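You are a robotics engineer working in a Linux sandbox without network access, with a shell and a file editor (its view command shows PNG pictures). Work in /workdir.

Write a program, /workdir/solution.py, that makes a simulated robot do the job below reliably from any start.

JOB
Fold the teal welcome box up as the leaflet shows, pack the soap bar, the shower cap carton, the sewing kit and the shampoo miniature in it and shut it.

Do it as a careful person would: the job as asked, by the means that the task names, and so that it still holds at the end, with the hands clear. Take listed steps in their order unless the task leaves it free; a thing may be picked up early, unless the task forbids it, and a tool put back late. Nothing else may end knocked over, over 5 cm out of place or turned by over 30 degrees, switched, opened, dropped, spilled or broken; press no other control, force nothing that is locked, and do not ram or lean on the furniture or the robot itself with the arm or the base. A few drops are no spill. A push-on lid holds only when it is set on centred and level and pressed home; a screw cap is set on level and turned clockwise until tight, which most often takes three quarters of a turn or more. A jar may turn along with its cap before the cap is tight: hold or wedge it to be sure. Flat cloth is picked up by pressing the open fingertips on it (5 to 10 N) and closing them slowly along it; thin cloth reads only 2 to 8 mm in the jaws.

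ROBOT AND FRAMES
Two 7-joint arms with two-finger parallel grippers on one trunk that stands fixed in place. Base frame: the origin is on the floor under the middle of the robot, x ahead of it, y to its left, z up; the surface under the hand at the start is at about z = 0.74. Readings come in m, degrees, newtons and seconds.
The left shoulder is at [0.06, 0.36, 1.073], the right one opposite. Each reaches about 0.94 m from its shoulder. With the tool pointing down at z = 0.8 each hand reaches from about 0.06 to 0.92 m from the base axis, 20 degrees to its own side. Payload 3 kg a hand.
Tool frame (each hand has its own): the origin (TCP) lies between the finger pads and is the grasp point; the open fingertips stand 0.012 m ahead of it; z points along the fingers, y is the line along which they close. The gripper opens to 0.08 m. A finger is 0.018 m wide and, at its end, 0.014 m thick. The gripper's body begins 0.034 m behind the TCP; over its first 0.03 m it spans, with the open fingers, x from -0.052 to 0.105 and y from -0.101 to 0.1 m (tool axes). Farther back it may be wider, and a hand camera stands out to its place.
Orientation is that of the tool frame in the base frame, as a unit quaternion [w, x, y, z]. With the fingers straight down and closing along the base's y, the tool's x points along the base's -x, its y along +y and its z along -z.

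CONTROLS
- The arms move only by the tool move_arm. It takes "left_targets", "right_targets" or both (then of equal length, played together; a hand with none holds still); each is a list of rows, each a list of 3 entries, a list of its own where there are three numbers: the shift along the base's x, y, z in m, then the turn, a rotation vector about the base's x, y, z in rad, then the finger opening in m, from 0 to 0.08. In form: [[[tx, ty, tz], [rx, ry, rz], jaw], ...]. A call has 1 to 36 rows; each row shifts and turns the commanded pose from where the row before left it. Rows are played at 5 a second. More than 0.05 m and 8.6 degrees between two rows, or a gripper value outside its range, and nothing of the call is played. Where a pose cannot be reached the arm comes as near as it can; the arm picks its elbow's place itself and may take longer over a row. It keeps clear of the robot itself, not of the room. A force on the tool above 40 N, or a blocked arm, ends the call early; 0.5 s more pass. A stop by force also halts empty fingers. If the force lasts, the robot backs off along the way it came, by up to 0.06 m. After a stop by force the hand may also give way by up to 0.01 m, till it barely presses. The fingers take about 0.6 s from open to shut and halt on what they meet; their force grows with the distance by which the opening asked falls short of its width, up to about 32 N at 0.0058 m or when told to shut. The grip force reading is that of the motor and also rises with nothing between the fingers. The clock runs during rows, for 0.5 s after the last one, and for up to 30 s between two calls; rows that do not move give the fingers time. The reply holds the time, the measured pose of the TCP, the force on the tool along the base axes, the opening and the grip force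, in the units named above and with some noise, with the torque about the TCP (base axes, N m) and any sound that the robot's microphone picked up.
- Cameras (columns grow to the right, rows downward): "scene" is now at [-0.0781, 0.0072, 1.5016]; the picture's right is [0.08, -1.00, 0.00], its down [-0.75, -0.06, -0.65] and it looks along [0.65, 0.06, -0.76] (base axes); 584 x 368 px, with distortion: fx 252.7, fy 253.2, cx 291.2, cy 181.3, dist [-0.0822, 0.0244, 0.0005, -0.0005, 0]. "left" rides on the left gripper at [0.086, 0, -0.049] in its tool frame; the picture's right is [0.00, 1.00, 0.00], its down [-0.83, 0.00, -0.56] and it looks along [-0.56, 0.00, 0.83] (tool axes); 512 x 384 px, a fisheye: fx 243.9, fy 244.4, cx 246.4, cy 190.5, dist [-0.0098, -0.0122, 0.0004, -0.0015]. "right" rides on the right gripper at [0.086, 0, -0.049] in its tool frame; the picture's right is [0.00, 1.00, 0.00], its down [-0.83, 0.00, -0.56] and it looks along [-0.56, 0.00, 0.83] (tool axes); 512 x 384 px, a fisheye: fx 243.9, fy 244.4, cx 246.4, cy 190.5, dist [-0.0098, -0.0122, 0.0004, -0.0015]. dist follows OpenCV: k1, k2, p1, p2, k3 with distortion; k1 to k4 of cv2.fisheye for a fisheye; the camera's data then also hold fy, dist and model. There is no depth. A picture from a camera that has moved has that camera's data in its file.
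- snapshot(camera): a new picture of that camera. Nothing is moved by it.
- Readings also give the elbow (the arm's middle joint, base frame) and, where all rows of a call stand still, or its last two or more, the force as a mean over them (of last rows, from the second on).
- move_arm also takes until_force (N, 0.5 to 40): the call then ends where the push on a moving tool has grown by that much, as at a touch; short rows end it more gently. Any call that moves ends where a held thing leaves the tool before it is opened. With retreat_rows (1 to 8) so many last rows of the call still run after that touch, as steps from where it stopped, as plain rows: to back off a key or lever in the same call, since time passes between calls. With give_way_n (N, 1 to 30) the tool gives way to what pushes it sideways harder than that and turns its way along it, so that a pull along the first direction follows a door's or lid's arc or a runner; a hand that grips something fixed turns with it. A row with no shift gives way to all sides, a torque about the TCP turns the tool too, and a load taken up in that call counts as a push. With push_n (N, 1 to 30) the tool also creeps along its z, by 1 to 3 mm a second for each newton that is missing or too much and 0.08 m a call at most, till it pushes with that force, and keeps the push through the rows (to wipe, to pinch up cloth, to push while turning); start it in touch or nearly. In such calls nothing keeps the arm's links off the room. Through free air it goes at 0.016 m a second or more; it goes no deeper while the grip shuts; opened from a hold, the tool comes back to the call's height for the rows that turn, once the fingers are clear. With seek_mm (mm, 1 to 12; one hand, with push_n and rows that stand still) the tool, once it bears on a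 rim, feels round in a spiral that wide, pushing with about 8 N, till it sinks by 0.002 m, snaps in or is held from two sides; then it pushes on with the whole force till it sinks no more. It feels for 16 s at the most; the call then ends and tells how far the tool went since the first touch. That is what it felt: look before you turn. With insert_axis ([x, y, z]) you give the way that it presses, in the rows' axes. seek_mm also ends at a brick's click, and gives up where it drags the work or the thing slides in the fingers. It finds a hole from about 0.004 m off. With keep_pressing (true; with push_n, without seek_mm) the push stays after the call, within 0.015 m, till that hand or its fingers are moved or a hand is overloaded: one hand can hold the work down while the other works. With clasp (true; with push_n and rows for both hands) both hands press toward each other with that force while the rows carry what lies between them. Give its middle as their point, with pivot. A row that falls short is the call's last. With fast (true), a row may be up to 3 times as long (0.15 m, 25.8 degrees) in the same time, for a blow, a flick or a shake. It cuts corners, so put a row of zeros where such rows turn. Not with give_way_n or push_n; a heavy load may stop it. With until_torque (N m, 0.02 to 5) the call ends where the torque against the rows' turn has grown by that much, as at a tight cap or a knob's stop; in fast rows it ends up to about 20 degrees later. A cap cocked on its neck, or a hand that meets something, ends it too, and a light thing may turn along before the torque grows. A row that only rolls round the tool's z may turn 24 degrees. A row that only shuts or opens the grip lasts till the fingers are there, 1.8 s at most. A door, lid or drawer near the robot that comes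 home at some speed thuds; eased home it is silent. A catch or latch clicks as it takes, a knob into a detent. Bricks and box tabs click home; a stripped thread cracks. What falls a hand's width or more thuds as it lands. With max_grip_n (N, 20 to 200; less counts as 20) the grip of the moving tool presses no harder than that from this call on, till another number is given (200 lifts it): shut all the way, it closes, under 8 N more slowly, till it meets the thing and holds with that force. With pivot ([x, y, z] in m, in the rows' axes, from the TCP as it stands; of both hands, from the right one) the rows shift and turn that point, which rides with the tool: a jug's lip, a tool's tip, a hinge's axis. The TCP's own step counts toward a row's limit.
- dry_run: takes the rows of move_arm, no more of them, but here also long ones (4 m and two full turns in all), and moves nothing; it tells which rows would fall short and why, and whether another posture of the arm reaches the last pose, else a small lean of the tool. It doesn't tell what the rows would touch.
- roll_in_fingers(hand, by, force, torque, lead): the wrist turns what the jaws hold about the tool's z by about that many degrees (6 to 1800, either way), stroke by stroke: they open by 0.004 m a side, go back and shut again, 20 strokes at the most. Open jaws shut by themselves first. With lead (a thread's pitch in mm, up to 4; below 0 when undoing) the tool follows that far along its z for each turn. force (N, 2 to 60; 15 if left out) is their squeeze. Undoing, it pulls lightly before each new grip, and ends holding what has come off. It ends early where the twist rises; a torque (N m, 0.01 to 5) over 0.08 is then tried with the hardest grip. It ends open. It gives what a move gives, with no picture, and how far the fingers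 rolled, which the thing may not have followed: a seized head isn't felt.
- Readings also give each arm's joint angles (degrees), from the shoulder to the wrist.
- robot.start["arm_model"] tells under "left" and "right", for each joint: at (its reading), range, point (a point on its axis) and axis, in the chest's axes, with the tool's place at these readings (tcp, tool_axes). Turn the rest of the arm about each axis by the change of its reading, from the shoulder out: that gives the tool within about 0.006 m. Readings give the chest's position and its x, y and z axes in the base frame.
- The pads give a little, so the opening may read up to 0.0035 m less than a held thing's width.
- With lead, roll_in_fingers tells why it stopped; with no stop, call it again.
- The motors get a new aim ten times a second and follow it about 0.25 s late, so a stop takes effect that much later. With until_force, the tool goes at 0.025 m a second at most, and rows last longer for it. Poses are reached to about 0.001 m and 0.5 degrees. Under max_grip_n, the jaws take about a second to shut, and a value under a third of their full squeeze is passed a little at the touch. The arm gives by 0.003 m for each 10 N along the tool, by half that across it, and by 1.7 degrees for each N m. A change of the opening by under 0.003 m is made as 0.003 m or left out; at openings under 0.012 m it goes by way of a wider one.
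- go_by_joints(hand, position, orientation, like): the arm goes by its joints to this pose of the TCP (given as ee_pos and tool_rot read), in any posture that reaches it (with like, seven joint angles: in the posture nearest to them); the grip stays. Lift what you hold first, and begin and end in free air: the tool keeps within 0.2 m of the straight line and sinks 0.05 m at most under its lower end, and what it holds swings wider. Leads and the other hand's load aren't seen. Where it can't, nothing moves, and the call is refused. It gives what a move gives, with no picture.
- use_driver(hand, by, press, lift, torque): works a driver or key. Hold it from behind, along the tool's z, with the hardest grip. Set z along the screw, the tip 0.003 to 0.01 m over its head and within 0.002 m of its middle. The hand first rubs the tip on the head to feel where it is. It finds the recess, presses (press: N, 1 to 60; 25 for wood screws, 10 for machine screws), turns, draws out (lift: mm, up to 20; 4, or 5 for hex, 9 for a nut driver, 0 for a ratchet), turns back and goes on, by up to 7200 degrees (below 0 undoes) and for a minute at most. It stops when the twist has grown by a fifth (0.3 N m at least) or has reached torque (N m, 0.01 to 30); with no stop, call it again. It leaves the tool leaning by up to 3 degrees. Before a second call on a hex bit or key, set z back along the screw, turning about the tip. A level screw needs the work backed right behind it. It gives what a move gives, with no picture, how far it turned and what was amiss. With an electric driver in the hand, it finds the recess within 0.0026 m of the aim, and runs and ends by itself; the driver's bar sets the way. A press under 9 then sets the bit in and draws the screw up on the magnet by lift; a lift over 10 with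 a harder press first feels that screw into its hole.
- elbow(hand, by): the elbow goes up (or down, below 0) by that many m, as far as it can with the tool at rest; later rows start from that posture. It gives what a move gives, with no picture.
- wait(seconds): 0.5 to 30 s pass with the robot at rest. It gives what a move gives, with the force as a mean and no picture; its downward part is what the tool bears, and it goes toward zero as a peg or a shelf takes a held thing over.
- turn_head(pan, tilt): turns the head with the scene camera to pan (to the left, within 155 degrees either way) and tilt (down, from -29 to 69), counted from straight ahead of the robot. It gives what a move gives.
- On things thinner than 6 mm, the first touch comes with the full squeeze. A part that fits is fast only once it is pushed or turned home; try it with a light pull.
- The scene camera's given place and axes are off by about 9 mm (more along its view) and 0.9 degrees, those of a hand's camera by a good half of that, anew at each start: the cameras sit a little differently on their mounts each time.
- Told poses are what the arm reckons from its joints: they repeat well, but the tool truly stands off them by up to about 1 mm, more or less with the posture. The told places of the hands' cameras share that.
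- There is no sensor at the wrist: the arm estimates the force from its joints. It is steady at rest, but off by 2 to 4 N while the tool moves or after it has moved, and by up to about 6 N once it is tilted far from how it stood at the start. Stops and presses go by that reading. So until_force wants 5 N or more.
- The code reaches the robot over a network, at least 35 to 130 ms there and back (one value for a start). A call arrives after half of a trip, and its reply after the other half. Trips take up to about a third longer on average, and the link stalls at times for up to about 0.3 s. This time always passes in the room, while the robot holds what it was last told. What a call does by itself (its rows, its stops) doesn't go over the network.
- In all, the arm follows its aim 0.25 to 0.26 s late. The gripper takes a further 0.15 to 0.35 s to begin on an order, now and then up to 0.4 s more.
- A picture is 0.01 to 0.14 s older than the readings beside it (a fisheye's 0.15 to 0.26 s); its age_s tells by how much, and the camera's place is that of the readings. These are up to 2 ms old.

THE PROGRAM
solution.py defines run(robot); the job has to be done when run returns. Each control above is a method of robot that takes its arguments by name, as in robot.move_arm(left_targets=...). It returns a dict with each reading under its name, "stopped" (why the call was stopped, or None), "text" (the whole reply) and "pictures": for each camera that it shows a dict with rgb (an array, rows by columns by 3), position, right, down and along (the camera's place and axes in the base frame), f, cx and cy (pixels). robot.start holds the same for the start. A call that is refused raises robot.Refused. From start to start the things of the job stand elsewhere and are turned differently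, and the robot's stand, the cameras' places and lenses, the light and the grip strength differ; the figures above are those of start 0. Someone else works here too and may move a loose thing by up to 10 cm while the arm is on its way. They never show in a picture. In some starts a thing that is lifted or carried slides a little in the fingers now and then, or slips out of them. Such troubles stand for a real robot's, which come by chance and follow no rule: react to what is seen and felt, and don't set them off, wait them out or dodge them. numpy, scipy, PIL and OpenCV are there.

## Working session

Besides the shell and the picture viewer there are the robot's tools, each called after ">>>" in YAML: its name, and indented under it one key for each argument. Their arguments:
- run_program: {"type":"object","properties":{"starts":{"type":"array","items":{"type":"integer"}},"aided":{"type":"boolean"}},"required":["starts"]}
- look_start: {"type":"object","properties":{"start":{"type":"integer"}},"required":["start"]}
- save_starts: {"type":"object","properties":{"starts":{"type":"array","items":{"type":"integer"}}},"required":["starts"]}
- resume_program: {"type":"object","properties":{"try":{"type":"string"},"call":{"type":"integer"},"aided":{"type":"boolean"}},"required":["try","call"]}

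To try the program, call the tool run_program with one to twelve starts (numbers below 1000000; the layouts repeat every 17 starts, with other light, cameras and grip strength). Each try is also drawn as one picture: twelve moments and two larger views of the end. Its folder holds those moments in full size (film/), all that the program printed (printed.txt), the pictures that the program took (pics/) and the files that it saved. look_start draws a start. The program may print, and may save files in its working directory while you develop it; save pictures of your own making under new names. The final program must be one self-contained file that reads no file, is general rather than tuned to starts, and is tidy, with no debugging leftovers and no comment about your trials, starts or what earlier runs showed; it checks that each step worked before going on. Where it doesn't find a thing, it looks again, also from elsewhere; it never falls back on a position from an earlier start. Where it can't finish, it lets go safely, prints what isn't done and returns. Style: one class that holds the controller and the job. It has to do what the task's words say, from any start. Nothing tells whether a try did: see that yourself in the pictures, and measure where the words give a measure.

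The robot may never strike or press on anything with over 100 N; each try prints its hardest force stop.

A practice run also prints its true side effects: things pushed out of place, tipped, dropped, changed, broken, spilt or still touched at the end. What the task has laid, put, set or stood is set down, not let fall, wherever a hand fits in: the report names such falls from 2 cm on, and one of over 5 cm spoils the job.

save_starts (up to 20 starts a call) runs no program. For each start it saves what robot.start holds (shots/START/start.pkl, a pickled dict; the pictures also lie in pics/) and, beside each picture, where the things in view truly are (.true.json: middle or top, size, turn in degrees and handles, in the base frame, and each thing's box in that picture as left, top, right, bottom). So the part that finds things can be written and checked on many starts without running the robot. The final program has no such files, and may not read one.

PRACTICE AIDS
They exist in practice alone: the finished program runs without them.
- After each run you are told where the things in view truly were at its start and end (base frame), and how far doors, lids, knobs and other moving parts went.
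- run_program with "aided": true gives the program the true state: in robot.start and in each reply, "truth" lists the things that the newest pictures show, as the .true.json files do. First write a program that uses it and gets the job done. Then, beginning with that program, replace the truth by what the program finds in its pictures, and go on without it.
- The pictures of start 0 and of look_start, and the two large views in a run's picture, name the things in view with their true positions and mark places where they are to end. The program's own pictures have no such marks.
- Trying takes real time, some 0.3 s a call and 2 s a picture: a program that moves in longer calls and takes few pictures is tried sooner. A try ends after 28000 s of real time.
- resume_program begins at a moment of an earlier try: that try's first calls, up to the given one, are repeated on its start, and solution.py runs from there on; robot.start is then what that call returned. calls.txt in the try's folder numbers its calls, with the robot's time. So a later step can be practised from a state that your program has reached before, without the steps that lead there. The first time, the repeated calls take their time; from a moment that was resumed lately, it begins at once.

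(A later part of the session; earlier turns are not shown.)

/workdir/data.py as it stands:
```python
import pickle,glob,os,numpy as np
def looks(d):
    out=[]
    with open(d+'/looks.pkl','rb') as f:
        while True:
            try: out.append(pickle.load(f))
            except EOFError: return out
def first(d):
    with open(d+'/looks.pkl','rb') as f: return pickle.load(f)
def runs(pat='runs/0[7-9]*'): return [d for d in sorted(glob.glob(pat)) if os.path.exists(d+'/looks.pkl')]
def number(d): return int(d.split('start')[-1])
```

```bash
cd /workdir; sed -n 365,702p solution.py
```

```text
    def contrast(self, pic, pixels, across, offsets):
        """How much the teal falls off across the edges, at these offsets from them."""
        across = across / np.linalg.norm(across, axis=1, keepdims=True)
        points = pixels[:, None] + across[:, None] * np.array(offsets)[:, None]
        return sum(side * sample(pic['teal'], points + (across[:, ::-1] * [k, -k] - 1.2 * side * across)[:, None])
                   for side in (1, -1) for k in (-2, 0, 2)) / 3

    def overlap(self, x, pics):
        R, t = self.frames(x)
        points = np.einsum('nij,nj->ni', R[self.owner], self.rim) + t[self.owner]
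        return sum(coverage(pic['teal'], np.split(project(pic, points), np.flatnonzero(np.diff(self.owner)) + 1)) for pic in pics)

    def likeness(self, x, pics):
        total = self.overlap(x, pics)
        for pic in pics:
            _, _, pixels, across = self.edges(x, pic)
            if len(pixels):
                total += 10 * np.clip(self.contrast(pic, pixels, across, [-1.5, 0, 1.5]).max(1), 0, 0.8) @ np.linalg.norm(across, axis=1)
        return total

    def adjust(self, h, x, pics, spread):
        """Least squares on the edges for the box's pose, the panels' angles and the camera's mount; gives the share of edges found."""
        x = prior = np.r_[x, self.mount[h]]
        known = linalg.block_diag(np.diag(1. / np.square(spread)), np.linalg.inv(self.doubt[h]))
        for span in (8, 6, 5, 4, 3, 3, 2.5, 2.5):
            offsets = np.arange(-span, span + 0.1, 0.25)
            A, b, found = known.copy(), known @ (prior - x), []
            nudged = [x, *(x + 0.01 * np.eye(len(x)))]
            frames = [self.frames(y) for y in nudged]
            for pic in pics:
                owner, spots, pixels, across = self.edges(x, mounted(pic, x[-6:]))
                if not len(pixels):
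                    continue
                contrast = self.contrast(pic, pixels, across, offsets)
                best = np.argmax(contrast * np.exp(-0.5 * (offsets / span) ** 2), 1)
                peak = np.maximum(contrast - 0.6 * contrast[np.arange(len(best)), best, None], 1e-6) * (abs(offsets - offsets[best, None]) < 1.6)
                miss = peak @ offsets / peak.sum(1)
                strength = np.clip(contrast[np.arange(len(best)), best] - 0.35, 0, 0.6) / 0.6
                weight = strength / (1 + (3 * miss / span) ** 2) / 2.5
                moved = np.array([project(mounted(pic, y[-6:]), np.einsum('nij,nj->ni', R[owner], spots) + t[owner])
                                  for y, (R, t) in zip(nudged, frames)])
                J = np.einsum('kni,ni->nk', moved[1:] - moved[0], across / np.linalg.norm(across, axis=1, keepdims=True)) / 0.01
                A, b = A + J.T * weight @ J, b + J.T * weight @ miss
                found.append((strength > 0.3) & (abs(miss) < 1.5))
                self.debug(pic, owner, spots, pixels, across, miss, strength)
            x = x + np.linalg.solve(A, b)
        return x, np.linalg.inv(A), sum(f.sum() for f in found)

    def debug(self, *a):
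        pass

    def fit(self, h, pics, names):
        """Finds the box near where it was, with the named panels at any angle; tells whether the pictures bear that out."""
        x = np.r_[self.box, list(self.angle.values())]
        seen = [mounted(pic, self.mount[h]) for pic in pics]
        steps = np.eye(len(x))[:3] * [[8], [8], [4]]
        chain = [name for name in names if name in ('front wall', 'wall top', 'inner wall')]
        groups = [[name] for name in names if name not in chain] + [chain] * bool(chain)
        for _ in range(2):
            x = climb(lambda x: self.overlap(x, seen), x, steps)[0]
            for group in groups:
                k = [3 + NAMES.index(name) for name in group]
                scan = np.arange(-48 if 'ear' in group[0] else 0, 113, (3, 8, 16)[len(k) - 1])
                trials = np.tile(x, (len(scan) ** len(k), 1))
                trials[:, k] = list(itertools.product(scan, repeat=len(k)))
                x = max(trials, key=lambda x: self.likeness(x, seen))
                x = climb(lambda x: self.likeness(x, seen), x, 4 * np.eye(len(x))[k], 2)[0]
        spread = [20, 20, 10] + [0.01 if name == 'base' else 15 if name in names else 2.5 if abs(a) > 3 else 0.3 for name, a in self.angle.items()]
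        x, doubt, found = self.adjust(h, x, pics, spread)
        self.found = found
        if found < 40 * len(pics):
            return False
        self.box, self.angle = x[:3], dict(zip(NAMES, x[3:]))
        self.mount[h], self.doubt[h] = x[-6:], doubt[-6:, -6:] + np.diag(np.square([0.4] * 3 + [0.06] * 3))
        return True

    def picture(self, camera):
        return self.develop(camera, self.robot.snapshot(camera=camera)['pictures'][camera])

    def develop(self, camera, pic):
        """Adds the camera's frame, the colours as logarithms of red and blue over green with white at zero, and how teal each pixel is."""
        rgb = np.float32(pic['rgb'])
        colour = np.log((rgb[..., ::2] + 8) / (rgb[..., 1:2] + 8))
        card = (colour[..., 0] < -0.3) & (abs(colour[..., 1]) < 0.2) & (rgb[..., 1] > 70)
        if card.sum() > self.white.get(camera, (0, 300))[1]:
            self.white[camera] = np.median(colour[card], 0) - np.float32(TEAL), card.sum()
        colour -= self.white.get(camera, (0, 0))[0]
        valid = np.float32(ndimage.minimum_filter(ndimage.maximum_filter(rgb.max(2), 5), 15, mode='constant') > 16)
        return dict(pic, origin=np.array(pic['position']) * 1000, axes=np.transpose([pic['right'], pic['down'], pic['along']]),
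                    colour=colour, valid=valid, teal=np.clip((-colour[..., 0] - 0.12) / 0.3, -1, 1))

    def view(self, h, xy, side=180, height=160, aside=0):
        """Brings the hand's camera over xy, on the given side of the hand."""
        xy = xy + 45 * ray(side) + aside * ray(side + 90)
        for k in range(0, 241, 30):
            pose = np.r_[xy + k * unit([580, -SIGN[h] * 420] - xy), self.table + height], rot('z', side) @ FLIP, 80
            if self.room(h, [pose]) > 8 and np.linalg.norm((pose[0] - self.pos(OTHER[h]))[:2]) > 240:
                with contextlib.suppress(RuntimeError):
                    self.hover(h, pose)
                    return self.picture(h)
        raise RuntimeError('the %s camera could not be brought over the work' % h)

    def chart(self, pic, pose):
        """Maps the distances to the table's edge, to whatever lies on it and to what stands at its rim; pic shows the blank at pose."""
        grid = MAP_CORNER + CELL * np.moveaxis(np.indices(MAP_CELLS), 0, -1)
        rgb = sample(pic['rgb'], project(pic, np.dstack([grid + pose[:2] - self.box[:2], np.full(MAP_CELLS, self.table)]))) + 1.
        warmth = (rgb[..., 0] - rgb[..., 2]) / rgb.sum(2)
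        blank = np.zeros(MAP_CELLS, np.uint8)
        cv2.fillPoly(blank, [np.int32((placed(mirrored(HALF_BLANK), self.box) - MAP_CORNER)[:, ::-1] / CELL + 0.5)], 1)
        gap = ndimage.distance_transform_edt(1 - blank) * CELL
        near = (gap > 15) & (gap < 60)
        wood = ndimage.binary_opening((warmth > 0.62 * np.median(warmth[near])) & (rgb.sum(2) > 0.5 * np.median(rgb.sum(2)[near])), iterations=3)
        labels = ndimage.label(wood | (gap < 12))[0]
        wood &= labels == labels[blank > 0][0]
        table = np.zeros(MAP_CELLS, np.uint8)
        cv2.fillConvexPoly(table, cv2.convexHull(np.int32(np.argwhere(wood)[:, ::-1])), 1)
        things = ndimage.binary_opening((table > 0) & ~wood & (gap > 12), iterations=5)
        labels = ndimage.label(things)[0]
        tall = things & np.isin(labels, labels[ndimage.binary_dilation(table == 0, iterations=3, border_value=1)])
        for name, free in (('edge', ndimage.binary_erosion(table, iterations=4)), ('things', ~things), ('tall', ~tall)):
            self.maps[name] = CELL * (ndimage.distance_transform_edt(free) - ndimage.distance_transform_edt(~free))

    def crowding(self, name, points, poses, margin):
        """How far the worst of the box-frame points falls short of the margin in a map, for each of the box poses."""
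        cells = np.clip(np.int32((placed(points, poses) - MAP_CORNER) / CELL + 0.5), 0, np.subtract(MAP_CELLS, 1))
        return np.maximum(0, margin - self.maps[name][cells[..., 0], cells[..., 1]].min(-1))

    # ---- handling card

    def hold(self, h, xy, az, lean=30, jaw=70, force=26, z=3):
        """Presses the card on the table with the fingertips' outer edges."""
        self.travel(h, self.at((*xy, z + 9), az, lean, 0, -8.7, jaw))
        self.play({h: [self.at((*xy, z - 4), az, lean, 0, -8.7)]}, step=2)
        for _ in range(6):
            miss = self.force(h) - [0, 0, force]
            if np.linalg.norm(miss) < 4:
                break
            self.shift(h, np.clip(miss * [0.25, 0.25, 0.33], -5, 5), step=2)

    def release(self, h, height=80):
        self.play({h: [(self.pos(h) + [0, 0, 2], None, None)]}, step=6)
        self.shift(h, [0, 0, height])

    def fold_panel(self, h, hinge, az, length, start, angle, push):
        """One finger pins the card behind the crease while the other's pad takes the panel from start to angle."""
        out = np.r_[ray(az), 0]
        flat = start < 5
        start *= not flat
        crease = heel = min(64, (76 if flat else 89 if start < 40 else 82) - length * cos(start))
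        overlap = 1.7 if flat else min(length * sin(start) - 2, 11)
        jaw = heel + length - FINGER if flat else 80
        level, bias = 0, np.array([0., 0, -7])
        self.trace = []

        def brush(r, z):
            return self.at(np.r_[hinge, z + FINGER * sin(4)] + out * r, az, 4, spin, -jaw / 2, jaw)

        def pose(lean, width, load=1.):
            p, R, _ = self.at(np.r_[hinge, 3 + level] - out * heel, az, lean, spin, width / 2 + FINGER)
            return p + load * bias, R, jaw

        def edge(a, slack=0.):
            """The lean and the opening that hold the panel at a."""
            r, z = crease + length * cos(a) + 1.5 * sin(a), length * sin(a) - (0 if flat else 1.5 + 1.5 * cos(a))
            lean = np.degrees(np.arctan2(z, r) - np.arcsin(overlap / np.hypot(r, z)))
            way = max(a, 90 + lean)
            r, z = r - overlap * cos(way), z - overlap * sin(way)
            return -np.degrees(np.arctan2(z, r)), min(np.hypot(r, z) - FINGER + slack, 80)

        def free(a, slack=0., load=1.):
            lean, width = edge(a, slack)
            return pose(lean, width, load)[:2] + (width,)

        def move(track, gain=0.2):
            self.follow(h, track, step=2, turn=1.5, max_grip_n=20)
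            miss = self.force(h) - rot('z', self.box[2]) @ (push * out + [0, 0, 21 if flat else 18])
            bias[:] += np.clip(gain * miss * [0.6, 0.6, 1], -3, 3)

        def dwell(lean, width, load=1.):
            return [pose(lean + d, width, load) for d in (0.1, -0.1, 0.1, 0)]

        rooms = {}
        for spin in (90, -90):
            rooms[spin] = self.room(h, [pose(edge(a)[0], edge(a)[1]) for a in (start, min(angle, 110))]) - cos(self.box[2] + az + spin)
        spin = max(rooms, key=rooms.get)
        if flat:
            self.travel(h, brush(length + 7, 4), pose(*edge(angle)))
            self.play({h: [brush(length + 7, -2.5)]}, step=2)
            level = self.pos(h)[2] - brush(0, 0)[0][2]
            self.play({h: [brush(length + 7, level + 1), brush(length + 1, level + 0.7), brush(length - 3, level + 0.7)]}, step=2)
            if push < 5:
                self.box[:2] = self.world(*(-3 * out))[:2]
            lean = 1.8
            move([pose(2.5, jaw, 0), pose(lean, jaw)], 0.35)
        else:
            lean = edge(start)[0]
            self.travel(h, pose(lean, jaw, -1), pose(*edge(min(angle, 110))))
            move([pose(lean, jaw)], 0.35)
        if start < 40:
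            for _ in range(6):
                move([pose(lean, self.width(h) - 1)], 0.35)
                jaw -= 3.01
                move(dwell(lean, self.width(h) - 1))
                if self.squeeze(h) > (6 if flat else 2):
                    break
            crease += self.width(h) - edge(start)[1] - (0 if flat else 1)
            top = min(angle, 40)
            angles = start + (top - start) * np.linspace(0, 1, round((top - start) / 4.4) + 1) ** 0.8
            for a0, a in zip(angles, angles[1:]):
                track = []
                if self.squeeze(h) - 2.5 * (edge(a0)[1] - edge(a)[1]) < (5 if flat else 1):
                    jaw -= 3.01
                    track = dwell(*edge(a0))[:3]
                move(track + [pose(*edge(a))])
                self.trace.append('%.0f' % self.squeeze(h))
                if flat and self.squeeze(h) < 1.5:
                    raise RuntimeError('the edge slipped off the pad')
        if flat:
            self.wait(6)
            lean, jaw = edge(angle)[0], self.width(h)
            track = []
            for load in (0.8, 0.5):
                jaw = min(jaw + 3.01, 80)
                track += dwell(lean, jaw, load)
            self.play({h: track + [pose(lean, jaw, -0.5)]}, step=3)
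        else:
            for part in np.array_split(np.linspace(max(start, 40), angle, 5 + int(angle - max(start, 40)) // 3)[1:], 4):
                move([free(a) for a in part])
            self.wait(10)
            rest = 0.55 * angle
            back = [free(a) for a in np.linspace(angle, rest, 12)[1:]]
            self.play({h: back + [free(rest, 4, 0.9), free(rest, 8, 0.7), free(rest, 8, 0.5), free(rest, 8, 0)]}, step=5)

    def set_panel(self, h, names, goal, hinge, az, length, push=8):
        """Works a panel until it stands at the goal by itself; a crease keeps about 0.6 of the angle that it was held at."""
        for tries_left in range(8, -1, -1):
            start = sum(self.angle[n] for n in names)
            if start >= goal - 5:
                return
            if not tries_left:
                raise RuntimeError('the %s does not stay up' % names[0])
            angle = 38 if start < 5 else min(goal / 0.585 + 22 * (len(names) - 1), 98 if start < 25 and length > 40 else 176)
            try:
                self.fold_panel(h, np.array(hinge), az, length, start, angle, push)
            except RuntimeError as trouble:
                print('%s: %s' % (names[0], trouble))
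            self.locate(h, *names)

    def workplace(self, s=0):
        """The pose nearest to the handiest one that leaves room for the work, and for raising side s if that is given."""
        shifts = np.moveaxis(np.mgrid[-40:81:5, -70:41:5, 0:1], 0, -1).reshape(-1, 3)
        poses = WORKPLACE + shifts
        table = mirrored([(96, 59), (96, -59), (146, 165), (9, 262), (9, -168)]) + [(160 * s, 0)]
        low = mirrored(HALF_BLANK + [(20, -180), (160, -80)])
        high = mirrored([(193, 133), (193, 197), (240, 73), (240, -73), (101, 300)])
        stretch = np.maximum(0, np.linalg.norm(poses[:, :2] - SHOULDER, axis=1) - 760) * (not s)
        cost = (self.crowding('edge', table, poses, 12 if s else 0) ** 2 + self.crowding('things', low, poses, 12) ** 2
                + self.crowding('tall', high, poses, 15) ** 2 + 4 * stretch ** 2 + (0.01 if s else 0.15) * (shifts ** 2).sum(1))
        return poses[np.argmin(cost)]

    def route(self, s, goal):
        """Box poses from here to the goal that keep clear: a slide, a turn about the blank's middle, and a slide."""
        here, there = placed([(0, 45)], [self.box, goal])[:, 0]
        turn = wrap(goal[2] - self.box[2])
        t = np.linspace(0, 1, 21)
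        routes = []
        for way in (turn, turn - np.copysign(360, turn)):
            yaw = self.box[2] + way * np.interp(t, [0.2, 0.8], [0, 1])
            for via in there + np.moveaxis(np.mgrid[-120:121:30, -150:121:30], 0, -1).reshape(-1, 2):
                middle = np.transpose([np.interp(t, [0, 0.2, 0.8, 1], [a, b, b, c]) for a, b, c in zip(here, via, there)])
                routes.append(np.c_[middle - 45 * ray(yaw + 90).T, yaw])
        routes = np.array(routes)
        hand = [(197 * s, 32), (197 * s, -32), (96 * s, 115), (96 * s, -115)]
        cost = (self.crowding('things', mirrored(HALF_BLANK), routes, 25) ** 2 + self.crowding('tall', hand, routes, 25) ** 2
                + 0.1 * self.crowding('edge', [(0, 45)], routes, 120) ** 2).sum(1)
        return routes[np.argmin(cost + np.linalg.norm(np.diff(routes, axis=1), axis=2).sum(1))]

    def slide(self, s, goal):
        """Takes the box by its upright side s and slides it to the goal, with a new grip where the wrist's turn runs out."""
        h, az = 'right', 90 - 90 * s

        def track(spin):
            poses = [(np.r_[placed([(96.5 * s, 0)], pose)[0], self.table + 25 + TIP], rot('z', pose[2] + az + spin) @ FLIP, None) for pose in route]
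            return [(poses[0][0] - [0, 0, 3], poses[0][1], None)] + poses + [(poses[-1][0] - [0, 0, 3], poses[-1][1], None)]

        for tries_left in range(5, -1, -1):
            if np.linalg.norm(goal[:2] - self.box[:2]) < 12 and abs(wrap(goal[2] - self.box[2])) < 5:
                return
            if not tries_left:
                raise RuntimeError('the box could not be brought to a handy place')
            route = self.route(s, goal)
            while len(route) > 8 and max(self.room(h, track(spin)) for spin in (90, -90)) < 4:
                route = route[:-3]
            poses = max(track(90), track(-90), key=lambda poses: self.room(h, poses))
            self.travel(h, poses[0][:2] + (36,), *poses)
            self.grip(h, 0, max_grip_n=20)
            if 1.2 < self.width(h) < 5 and self.play({h: poses}, step=15, turn=5):
                self.box = route[-1]
            self.grip(h, 36)
            self.locate(h, 'left side', 'right side')

    def fold_ear(self, h, s, t, angle):
        """Sweeps an ear round its crease with the shut fingers; s and t are the signs of its x and y."""
        def pose(a, z):
            face = np.clip(a + 25, -10, 120)
            az = np.degrees(np.arctan2(t * sin(face), s * cos(face)))
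            return self.at((s * (97.5 - 40 * sin(a)), t * (56 + 40 * cos(a)), z), az, np.interp(a, [0, 90], [8, 15]), 0, 0, 0)

        sweep = [pose(a, np.interp(a, [-10, 70, angle], [9, 16, 7])) for a in np.linspace(-65, angle, 26)]
        self.travel(h, *sweep[::5])
        self.follow(h, sweep, step=8)
        self.wait(10)
        self.follow(h, [pose(a, 7) for a in np.linspace(angle, 50, 6)[1:]] + [pose(50, 70)], step=12)

    def front(self, q, lean, inward, jaw):
        """A pose at the front wall's middle, jaws across it; q is the distance out from its crease and the height."""
        return self.at((0, -59.2 - q[0], q[1]), -90, lean, self.front_spin, inward, jaw)

    def face(self, wall, bend, s, top=None):
        """The point of the inner wall's outer face at s from its crease, for the front wall's angle and the bend beyond it."""
        top = max(bend / 2, bend - 14) if top is None else top
        return [0, 1.5] + 41 * ray(wall) + 6.9 * ray(wall + top) + s * ray(wall + bend) + 1.5 * ray(wall + bend - 90)

    def break_front(self):
        """With the base held down, a leaning pad lifts the kinked front by its edge, so that the lowest crease gives."""
        wall, bend = self.angle['front wall'], self.angle['wall top'] + self.angle['inner wall']
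        overlap = min(45.8 * sin(bend) - 3, 18)

        def lift(more_wall, more_bend, lean, spent, gap):
            a, b = wall + more_wall, bend + more_bend
            return self.front(self.face(a, b, 38.9, bend + more_bend / 2) - (overlap - spent) * ray(max(90 - lean, a + b)) + [gap, 0], lean, -20, 40)

        rise = [lift(*row) for row in ((0, 0, 10, 0, 8), (0, 0, 10, 0, -2), (7, 9, 18, 1, -2), (14, 18, 25, 2, -1.5), (25, 18, 25, 2, -1),
                                       (40, 18, 25, 0, 0), (58, 18, 25, -4, 0))]
        self.hold('right', (0, 35), 90, jaw=40)
        self.travel('left', *rise[::3])
        for k, pose in enumerate(rise[1:]):
```

```bash
cd /workdir; cat fake.py; cat /tmp/maps.py /tmp/sheet.py /tmp/col.py; nproc; free -g; ls runs | tail -30
```

```text
"""Dry check of exp.py against a robot that only follows its rows."""
import pickle,numpy as np,sys,lib,dev,solution,lay,os
from scipy.spatial.transform import Rotation as Rot
N=int(sys.argv[1]) if len(sys.argv)>1 else 9
class F:
    Refused=RuntimeError
    def __init__(s):
        s.start=pickle.load(open(f'shots/{N}/start.pkl','rb')); s.d=dict(s.start); s.d['text']='';s.d['stopped']=None
        s.d['truth']=list(lay.things(N).values())
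    def move_arm(s,**k):
        s.d=dict(s.d)
        for h in('left','right'):
            for t,w,j in k.get(h+'_targets',[]):
                assert np.linalg.norm(t)<=.05 and np.degrees(np.linalg.norm(w))<=8.6 and 0<=j<=.08,(t,w,j)
                s.d[h+'_ee_pos']=list(np.add(s.d[h+'_ee_pos'],t)); s.d[h+'_tool_rot']=lib.R2q(Rot.from_rotvec(w).as_matrix()@lib.q2R(s.d[h+'_tool_rot'])); s.d[h+'_grip_width']=max(j,s.least); s.d[h+'_grasp_force']=10; s.d[h+'_ft_force']=[0,0,25]
        return s.d
    least=0.0027
    def go_by_joints(s,hand,position,orientation,like):
        s.d=dict(s.d); s.d[hand+'_ee_pos']=position; s.d[hand+'_tool_rot']=orientation; s.d[hand+'_joint angles']=like; return s.d
    def __getattr__(s,k): return lambda **kw: s.d
f=F(); make=dev.make
def make2(Job):
    D=make(Job)
    class E(D):
        def take(s,h,names,kind):
            if s.box is None: s.box=dev.pose_of(s.T)
            for n in names: s.angle[n]=14 if s.angle[n]<5 and 'ear' not in n and len(names)<3 else 92
            print(s.n(),kind,names,s.box)
        def keep(s,*a,**k): pass
        def pack_item(s,n,i):
            f.least=0.035; D.pack_item(s,n,i); f.least=0.0027
            t=[t for t in f.d['truth'] if t['name']==n][0]; t['centre']=list(s.world(*solution.ITEMS[n][2][:2],11.5)/1000)
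    return E
dev.make=make2
dev.main(solution.Job,f)
L=open('log.txt').read().split('\n'); print('\n'.join([l for l in L if 'posture' in l]+L[-3:]))
import sys; sys.path.insert(0,'/workdir')
import pickle,numpy as np,cv2,lay,data
from solution import *
tiles=[]; D={data.number(d)%17:d for d in data.runs()}
for i in range(17):
    class R: start=pickle.load(open(f'shots/{i}/start.pkl','rb'))
    j=Job(R); pic=dict(R.start['pictures']['scene']); pic.update(origin=np.array(pic['position'])*1000,axes=np.transpose([pic['right'],pic['down'],pic['along']]))
    if i in D: pic=data.first(D[i])['pic']
    b=lay.things(i)['teal welcome box']; j.box=np.array([b['centre'][0]*1000,b['centre'][1]*1000,b['yaw']])
    j.chart(pic,j.box)
    grid=MAP_CORNER+CELL*np.moveaxis(np.indices(MAP_CELLS),0,-1)
    im=sample(pic['rgb'],project(pic,np.dstack([grid,np.full(MAP_CELLS,741.)])))[:,:,::-1].copy()
    im[abs(j.maps['edge'])<6]=(255,0,0); im[abs(j.maps['things'])<6]=(0,255,0); im[abs(j.maps['tall'])<6]=(0,0,255)
    g=j.workplace(); r=j.route(1,j.workplace(-1))
    def poly(p,c): cv2.polylines(im,[np.int32((placed(mirrored(HALF_BLANK),p)-MAP_CORNER)[:,::-1]/CELL+.5)],True,c,1)
    poly(g,(0,255,255)); print(i,g[:2],j.workplace(1)[:2],j.workplace(-1)[:2],'turn %.0f'%(r[-1,2]-r[0,2]),r[10,:2].round())
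    im=cv2.resize(im[::-1,::-1][25:,40:],None,fx=1.5,fy=1.5); cv2.putText(im,str(i),(3,14),0,0.5,(0,255,255),1); tiles.append(im)
tiles+=[tiles[0]*0]*3
cv2.imwrite('/tmp/a.png',np.vstack([np.hstack(tiles[k:k+4]) for k in range(0,20,4)]))
import sys; sys.path.insert(0,'/workdir')
import data,cv2,numpy as np
L=data.looks('/workdir/runs/'+sys.argv[1]); idx=[int(a) for a in sys.argv[3:]]; cols=int(sys.argv[2])
ims=[]
for i in idx:
    im=cv2.resize(L[i]['pic']['rgb'][:,:,::-1],(512,384)).copy(); cv2.putText(im,str(i),(5,18),0,0.6,(0,255,255),2); ims.append(im)
while len(ims)%cols: ims.append(ims[0]*0)
cv2.imwrite('/tmp/a.png',np.vstack([np.hstack(ims[k:k+cols]) for k in range(0,len(ims),cols)]))
import sys; sys.path.insert(0,'/workdir')
from vtest import *
np.set_printoptions(precision=2,suppress=True,linewidth=200)
for d in data.runs('runs/07[79]*'):
    L=data.looks(d); I=[l for l in L if l['kind']=='item']
    if not I: continue
    j=V(R); C=[l for l in L if l['kind']=='cal' and l['h']=='left']
    for l in C: j.develop('left',l['pic'])
    print(d[5:],'white',j.white['left'])
    for l in I:
        if l['name'] not in l['T']: continue
        pic=j.develop('left',l['pic']); t=l['T'][l['name']]; c=np.array(t['centre'])*1000
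        if pic['origin'][2]>900 and c[1]>-50 and l is not I[0]: continue
        P=placed([(x,y) for x in np.linspace(-22,22,23) for y in np.linspace(-15,15,16)],[c[0],c[1],t['yaw']])
        uv=project(pic,np.c_[P,np.full(len(P),c[2]+8.5)])[None]; col=sample(cv2.blur(pic['colour'],(3,3)),uv)[0]; G=sample(pic['rgb'],uv)[0][:,1]
        if 'shampoo' in l['name']: k=col[:,0]<-.2; col,G=col[k],G[k]
        wood=pic['colour'][(abs(pic['colour'][...,0]-.18)<.12)&(abs(pic['colour'][...,1]+.33)<.15)]
        tray=pic['colour'][(abs(pic['colour']).max(2)<.1)&(pic['rgb'][...,1]>150)]
        print('  ',l['name'][:7],'z%.0f'%(pic['origin'][2]-740),'in ' if c[1]<-50 else 'out',np.median(col,0),np.median(abs(col-np.median(col,0)),0),np.median(G),'wood',np.median(wood,0),'tray',np.median(tray,0))
2
               total        used        free      shared  buff/cache   available
Mem:               3           0           3           0           0           3
Swap:              0           0           0
072_start9
073_start9
074_start9
075_start13
075_start9
076_start1
076_start13
076_start16
076_start3
076_start6
076_start9
077_start1
077_start12
077_start16
077_start6
077_start9
078_start14
078_start21
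078_start26
078_start4
078_start43
078_start7
079_start17
079_start19
079_start20
079_start21
079_start22
079_start24
079_start25
079_start27
```

```bash
cd /workdir; sed -n 335,366p solution.py; cat runs/079_start19/log.txt | cut -c1-170 | grep -v '^   !' | head -120
```

```text
        """Each panel's rotation and shift from the flat blank to the base frame; x holds the box's pose and then the panels' angles."""
        turns = Rotation.from_rotvec([np.r_[ray(az - 90), 0] * a for (_, _, az, _), a in zip(PANELS.values(), x[3:])], degrees=True).as_matrix()
        R, t = {None: rot('z', x[2])}, {None: np.r_[x[:2], self.table + 1.5]}
        for (name, (parent, crease, _, _)), turn in zip(PANELS.items(), turns):
            R[name] = R[parent] @ turn
            t[name] = t[parent] + (R[parent] - R[name])[:, :2] @ crease
        return np.array([R[name] for name in NAMES]), np.array([t[name] for name in NAMES])

    def edges(self, x, pic):
        """The rim points where the picture should turn from teal to something else: their panels, their places on these, their
        pixels and the direction of that turn."""
        R, t = self.frames(x)
        eye = np.einsum('kij,ki->kj', R, pic['origin'] - t)
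        sight = eye[self.owner] - self.rim
        open_cut = self.cut & ((sight * self.normal).sum(1) > 0.25 * np.linalg.norm(sight, axis=1))
        near, far = np.flatnonzero(self.cut | (x[3 + self.crease] > 45) & (sight[:, 2] < 0)), np.flatnonzero(open_cut)
        k = np.r_[near, far]
        face = np.sign(np.r_[sight[near, 2:], -sight[far, 2:]]) * [0, 0, 1.5]
        owner, spots = self.owner[k], self.rim[k] + face
        points, along, outward = (np.einsum('nij,nj->ni', R[owner], v) + t[owner] for v in (
            spots, spots + np.cross(self.normal[k], [0, 0, 1]), spots + np.where(open_cut[k, None], -face, self.normal[k])))
        ends = np.einsum('kij,nki->nkj', R, points[:, None] - t) - eye
        reach = -eye[:, 2] / ends[..., 2]
        hit = self.panel_at(eye + reach[..., None] * ends) == np.arange(len(NAMES))
        hidden = (hit & (reach > 0) & (reach < 0.985) & (owner[:, None] != np.arange(len(NAMES)))).any(1)
        pixels = project(pic, points)
        across = (project(pic, along) - pixels)[:, ::-1] * [1, -1]
        across *= np.sign((across * (project(pic, outward) - pixels)).sum(1, keepdims=True))
        keep = ~hidden & (np.linalg.norm(across, axis=1) > 0.2) & (sample(pic['valid'], pixels[None])[0] > 0.99)
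        return owner[keep], spots[keep], pixels[keep], across[keep]

    def contrast(self, pic, pixels, across, offsets):
== survey #0
#5 find   | 547,-31,-132 
#8 cal   | 547,-31,-132 
#11 cal   | 547,-31,-132 
#14 cal   | 547,-31,-132 
== raise_sides #14
choice right right {('left', 'left'): 9, ('left', 'right'): 7, ('right', 'left'): 1, ('right', 'right'): -1}
#38 locate RS 8 7 6 6 15 13 11 9 7 | 549,-28,-133 RS=15
#64 locate RS 1 8 5 4 2 9 | 552,-24,-132 RS=16
#89 locate RS 9 5 3 9 7 | 565,-11,-133 RS=32
right side: the right hand was stopped
#107 locate RS 4 1 | 585,7,-135 RS=78 rfe=-9 rbe=-9
#121 locate RS  | 586,9,-135 RS=93 rfe=-34 rbe=-34
#132 locate LS,RS  | 540,-190,-160 RS=90
choice left left {('left', 'left'): 3, ('right', 'left'): 8}
#158 locate LS 9 8 7 6 15 13 11 8 7 | 536,-193,-159 LS=15
#182 locate LS 3 1 9 6 3 9 | 534,-193,-159 LS=59
#196 locate LS  | 531,-195,-159 LS=91 lfe=-29 lbe=-29
#201 cal   | 531,-195,-159 
#204 cal   | 531,-195,-159 
#207 cal   | 531,-195,-159 
== fold_ears #209
   posture #226 ['fold_ears', 'fold_ear'] right [ -3.  -6.  12. 166.   7.  12.  -9.] room 8 [ -3.  -6.  12. 166.   7.  12.  -8.]
   unseen left back ear
#236 locate lbe,rbe  | 531,-195,-159 LS=86 rbe=84
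   unseen right front ear
#264 locate lfe,rfe  | 530,-194,-159 lfe=86 lbe=86
== roll_front #264
#288 locate IW,WT 10 10 8 8 6 14 12 9 8 | 530,-195,-159 WT=7
#316 locate IW,WT 10 8 7 5 3 3 2 6 | 531,-195,-159 WT=21
#333 lift 0 L [  -0.4 -121.     7.1] F[ 0 -4  1] w40.3 g2 | 531,-195,-159 rfe=88
#335 lift 1 L [   0.4 -112.8   27.4] F[-1 -1 -2] w39.9 g1 | 531,-195,-159 FW=8 WT=29 IW=4
#337 lift 2 L [  -0.7 -103.8   44.9] F[-2 -1 -3] w40.1 g0 | 531,-195,-159 FW=15 WT=34 IW=6
#339 lift 3 L [  0.1 -94.3  56.9] F[ 0 -2 -4] w40.1 g1 | 531,-195,-159 FW=24 WT=36
#341 lift 4 L [ -0.  -81.8  67.3] F[-1 -3 -3] w40.1 g1 | 531,-195,-159 FW=36 WT=38
#343 lift 5 L [ -0.5 -62.8  75.2] F[ 0 -5  1] w40.1 g1 | 531,-196,-159 FW=50 WT=42 IW=9
   unseen inner wall
#353 locate FW,WT,IW  | 531,-196,-159 FW=26 WT=23
#366 up L [  0.8 -48.   59.8] F[-1 -4  2] w12.3 g0 | 531,-196,-159 lfe=91 rfe=90 FW=91 WT=45 BW=2
#368 flat L [  1.1 -40.4  45.5] F[-1 -3  5] w12.3 g0 | 531,-196,-159 lfe=95 rfe=94 WT=77 IW=11 BW=-0
#370 pinch 86 L [  1.8 -51.2  46.3] F[0 2 3] w42.4 g1 | 531,-196,-159 lfe=89 rfe=89 FW=83 WT=84 IW=9
#372 pinch 92 L [  1.7 -50.1  41.1] F[1 1 4] w45.6 g0 | 531,-196,-159 FW=86
#374 pinch 105 L [  1.7 -46.2  34.5] F[0 1 4] w40.7 g0 | 531,-196,-159 lfe=91 rfe=92 FW=88 WT=94
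#376 pinch 120 L [  1.9 -44.7  29.5] F[1 0 7] w36.7 g0 | 531,-196,-159 WT=98 IW=15
#383 pinch 135 L [  1.4 -44.8  21. ] F[0 1 4] w33.4 g0 | 532,-199,-159 LS=90 lfe=90 rfe=90 IW=37
#385 pinch 142 L [  1.6 -44.3  16.4] F[0 2 4] w33.4 g1 | 532,-199,-159 IW=42
#392 shut L [  1.9 -56.    7.6] F[-1  2  4] w9.3 g21 | 531,-196,-159 FW=90 WT=72 IW=108
#397 again L [  1.2 -56.2  12.1] F[ 0  1 -1] w9.3 g20 | 531,-196,-159 
#399 push 6 L [  1.  -55.7  11.8] F[ 2 -3 10] w9.3 g19 | 531,-196,-159 
#401 push 5 L [  0.8 -54.8  11.4] F[ 3 -4 12] w9.7 g21 | 532,-197,-159 WT=77 IW=103
#403 push 4 L [  0.8 -54.8  11.1] F[ 2 -4 12] w10.6 g21 | 532,-198,-159 WT=80 IW=101
#409 locate FW,WT,IW  | 531,-195,-159 IW=99
== raise_lid_rim #411
#414 locate   | 531,-195,-159 
   unseen left lid wing
#442 locate lw 10 9 8 7 6 10 8 6 13 | 526,-197,-160 
#466 locate lw 1 9 7 4 2 9 | 524,-198,-160 lw=97
right lid wing: the edge slipped off the pad
#488 locate rw 9 8 7 6 5 14 0 | 529,-196,-159 rw=5
#514 locate rw 9 8 7 6 5 15 12 10 8 | 533,-193,-158 rw=17
#539 locate rw 8 6 4 3 10 | 539,-191,-159 rw=96
lid flap: the edge slipped off the pad
   unseen lid flap
#564 locate FLAP 10 9 8 8 7 6 4 0 | 537,-185,-159 
#588 locate FLAP 2 11 10 8 7 6 | 531,-169,-160 FLAP=29
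#609 locate FLAP 0 8 5 | 531,-165,-160 FLAP=54
== pack #611
#614 soap bar [0.718, 0.286, 0.752] -128.0 0
     local [-326.8 -362.7   11.6]
#619 soap bar [0.718, 0.286, 0.752] -128.0 0
     local [-326.8 -362.7   11.6]
#623 grasp L [-326.8 -362.3    8.9] F[0 0 1] w36.5 g20 | 531,-165,-161 
#626 over L [43.3  0.2 24.2] F[1 0 0] w36.5 g20 | 531,-165,-161 
#628 down L [43.4  0.6  7.9] F[0 0 0] w36.5 g20 | 531,-165,-161 
#633 pushed L [22.9  0.3 69.8] F[ 1  1 -1] w0.0 g30 | 531,-165,-161 
#637 soap bar [0.473, -0.185, 0.752] -71.0 0
     local [61.4 -0.5 11.6]
#640 shower cap carton [0.656, 0.215, 0.752] -137.0 0
     local [-244.7 -316.4   11.6]
#645 shower cap carton [0.656, 0.215, 0.752] -137.0 0
     local [-244.7 -316.4   11.6]
#649 grasp L [-244.8 -316.2    9.3] F[0 1 1] w34.8 g16 | 531,-165,-160 
#652 over L [-42.6   1.5  24.6] F[ 0 -1  1] w34.8 g17 | 531,-165,-161 
#654 down L [-42.9   1.5   8.2] F[ 1 -1  2] w34.8 g17 | 531,-165,-161 
#659 pushed L [-23.2   1.6  70.2] F[ 0  0 -2] w0.0 g31 | 531,-165,-161 
#663 shower cap carton [0.587, -0.146, 0.751] -70.0 0
     local [-59.1   0.8  10.6]
#666 sewing kit [0.655, 0.341, 0.752] -135.0 0
     local [-285.8 -435.5   11.6]
#671 sewing kit [0.655, 0.341, 0.752] -135.0 0
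     local [-285.8 -435.5   11.6]
#675 grasp L [-285.4 -435.7    9. ] F[ 0 -1  1] w35.3 g20 | 531,-165,-161 
#678 over L [-1.2 -0.8 24.1] F[1 0 1] w35.3 g20 | 531,-165,-161 
#680 down L [-0.9 -0.4  7.9] F[0 0 1] w35.3 g20 | 531,-165,-161 
#685 pushed L [-1.1 18.9 70.9] F[ 1  0 -1] w0.0 g31 | 531,-165,-161 
#689 sewing kit [0.527, -0.148, 0.751] -161.0 0
     local [ -1.9 -17.3  10.6]
#692 shampoo miniature [0.594, 0.272, 0.752] -126.0 0
     local [-205.3 -390.9   11.6]
#697 shampoo miniature [0.594, 0.272, 0.752] -126.0 0
     local [-205.3 -390.9   11.6]
#701 grasp L [-205.1 -391.     8.7] F[1 1 1] w31.5 g20 | 531,-165,-160 
#704 over L [ 0.8 40.3 24.1] F[1 0 0] w31.5 g20 | 531,-165,-161 
#706 down L [ 0.4 39.8  7.5] F[-1  0  1] w31.5 g20 | 531,-165,-161 
#711 pushed L [ 0.5 58.  70.4] F[ 1  1 -2] w0.0 g28 | 531,-165,-161 
#715 shampoo miniature [0.539, -0.187, 0.752] -161.0 0
     local [-0.2 23.4 11.6]
#718 locate   | 531,-165,-161 
== shut #718
   posture #720 ['shut', 'hold'] left [  36.   30.   13.  113.  108.   11. -130.] room 11 [  38.   30.   12.  113.  108.   12. -129.]
#738 over L [ -0.5 -48.6  49.8] F[ 0  1 17] w50.0 g0 R [ 0.  44.  51.3] F[-1  1  4] w51.9 g1 | 532,-166,-161 lbe=90 rbe=90 WT=86 IW=93 BW=91 LID=56
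#745 tucked L [ -0.3 -47.1  61.4] F[ 1 -5  0] w50.0 g0 R [-0.3 43.3 44.8] F[0 6 1] w52.1 g2 | 532,-166,-161 BW=84 LID=74 FLAP=101
#747 down L [ -1.5 -49.6  56.4] F[ 1 -8  0] w50.0 g0 R [-0.4 42.  41.5] F[ 0 10  4] w51.9 g2 | 533,-167,-161 BW=85 LID=81 FLAP=91
#751 lid R [-0.4 37.5 38.5] F[1 1 4] w51.9 g1 | 531,-163,-160 LID=87
#753 off R [-0.3 41.8 53. ] F[0 0 0] w51.7 g0 | 531,-163,-161 
#763 pressed L [ -0.  -50.2  44. ] F[ 1 -2 10] w69.9 g0 | 531,-164,-161 BW=87 LID=93 FLAP=86
#769 locate BW,LID  | 531,-164,-161 
end #771 1311.9 real 1772
```

```bash
cd /workdir; python -c "
import data
for i,l in enumerate(data.looks('runs/079_start19')): print(i,l['kind'],l.get('names',l.get('name')),end=' | ')
"; python /tmp/sheet.py 079_start19 3 0 1 5 8 9 12 16 17 19 20 21 25
```

```text
0 find () | 1 cal () | 2 cal () | 3 cal () | 4 locate ('right side',) | 5 locate ('right side',) | 6 locate ('right side',) | 7 locate ('right side',) | 8 locate ('right side',) | 9 locate ('left side', 'right side') | 10 locate ('left side',) | 11 locate ('left side',) | 12 locate ('left side',) | 13 cal () | 14 cal () | 15 cal () | 16 locate ('left back ear', 'right back ear') | 17 locate ('left front ear', 'right front ear') | 18 locate ('inner wall', 'wall top') | 19 locate ('inner wall', 'wall top') | 20 locate ('front wall', 'wall top', 'inner wall') | 21 locate ('front wall', 'wall top', 'inner wall') | 22 locate () | 23 locate ('left lid wing',) | 24 locate ('left lid wing',) | 25 locate ('right lid wing',) | 26 locate ('right lid wing',) | 27 locate ('right lid wing',) | 28 locate ('lid flap',) | 29 locate ('lid flap',) | 30 locate ('lid flap',) | 31 item soap bar | 32 item soap bar | 33 item soap bar | 34 item shower cap carton | 35 item shower cap carton | 36 item shower cap carton |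 37 item sewing kit | 38 item sewing kit | 39 item sewing kit | 40 item shampoo miniature | 41 item shampoo miniature | 42 item shampoo miniature | 43 locate () | 44 locate ('back wall', 'lid') | 
```

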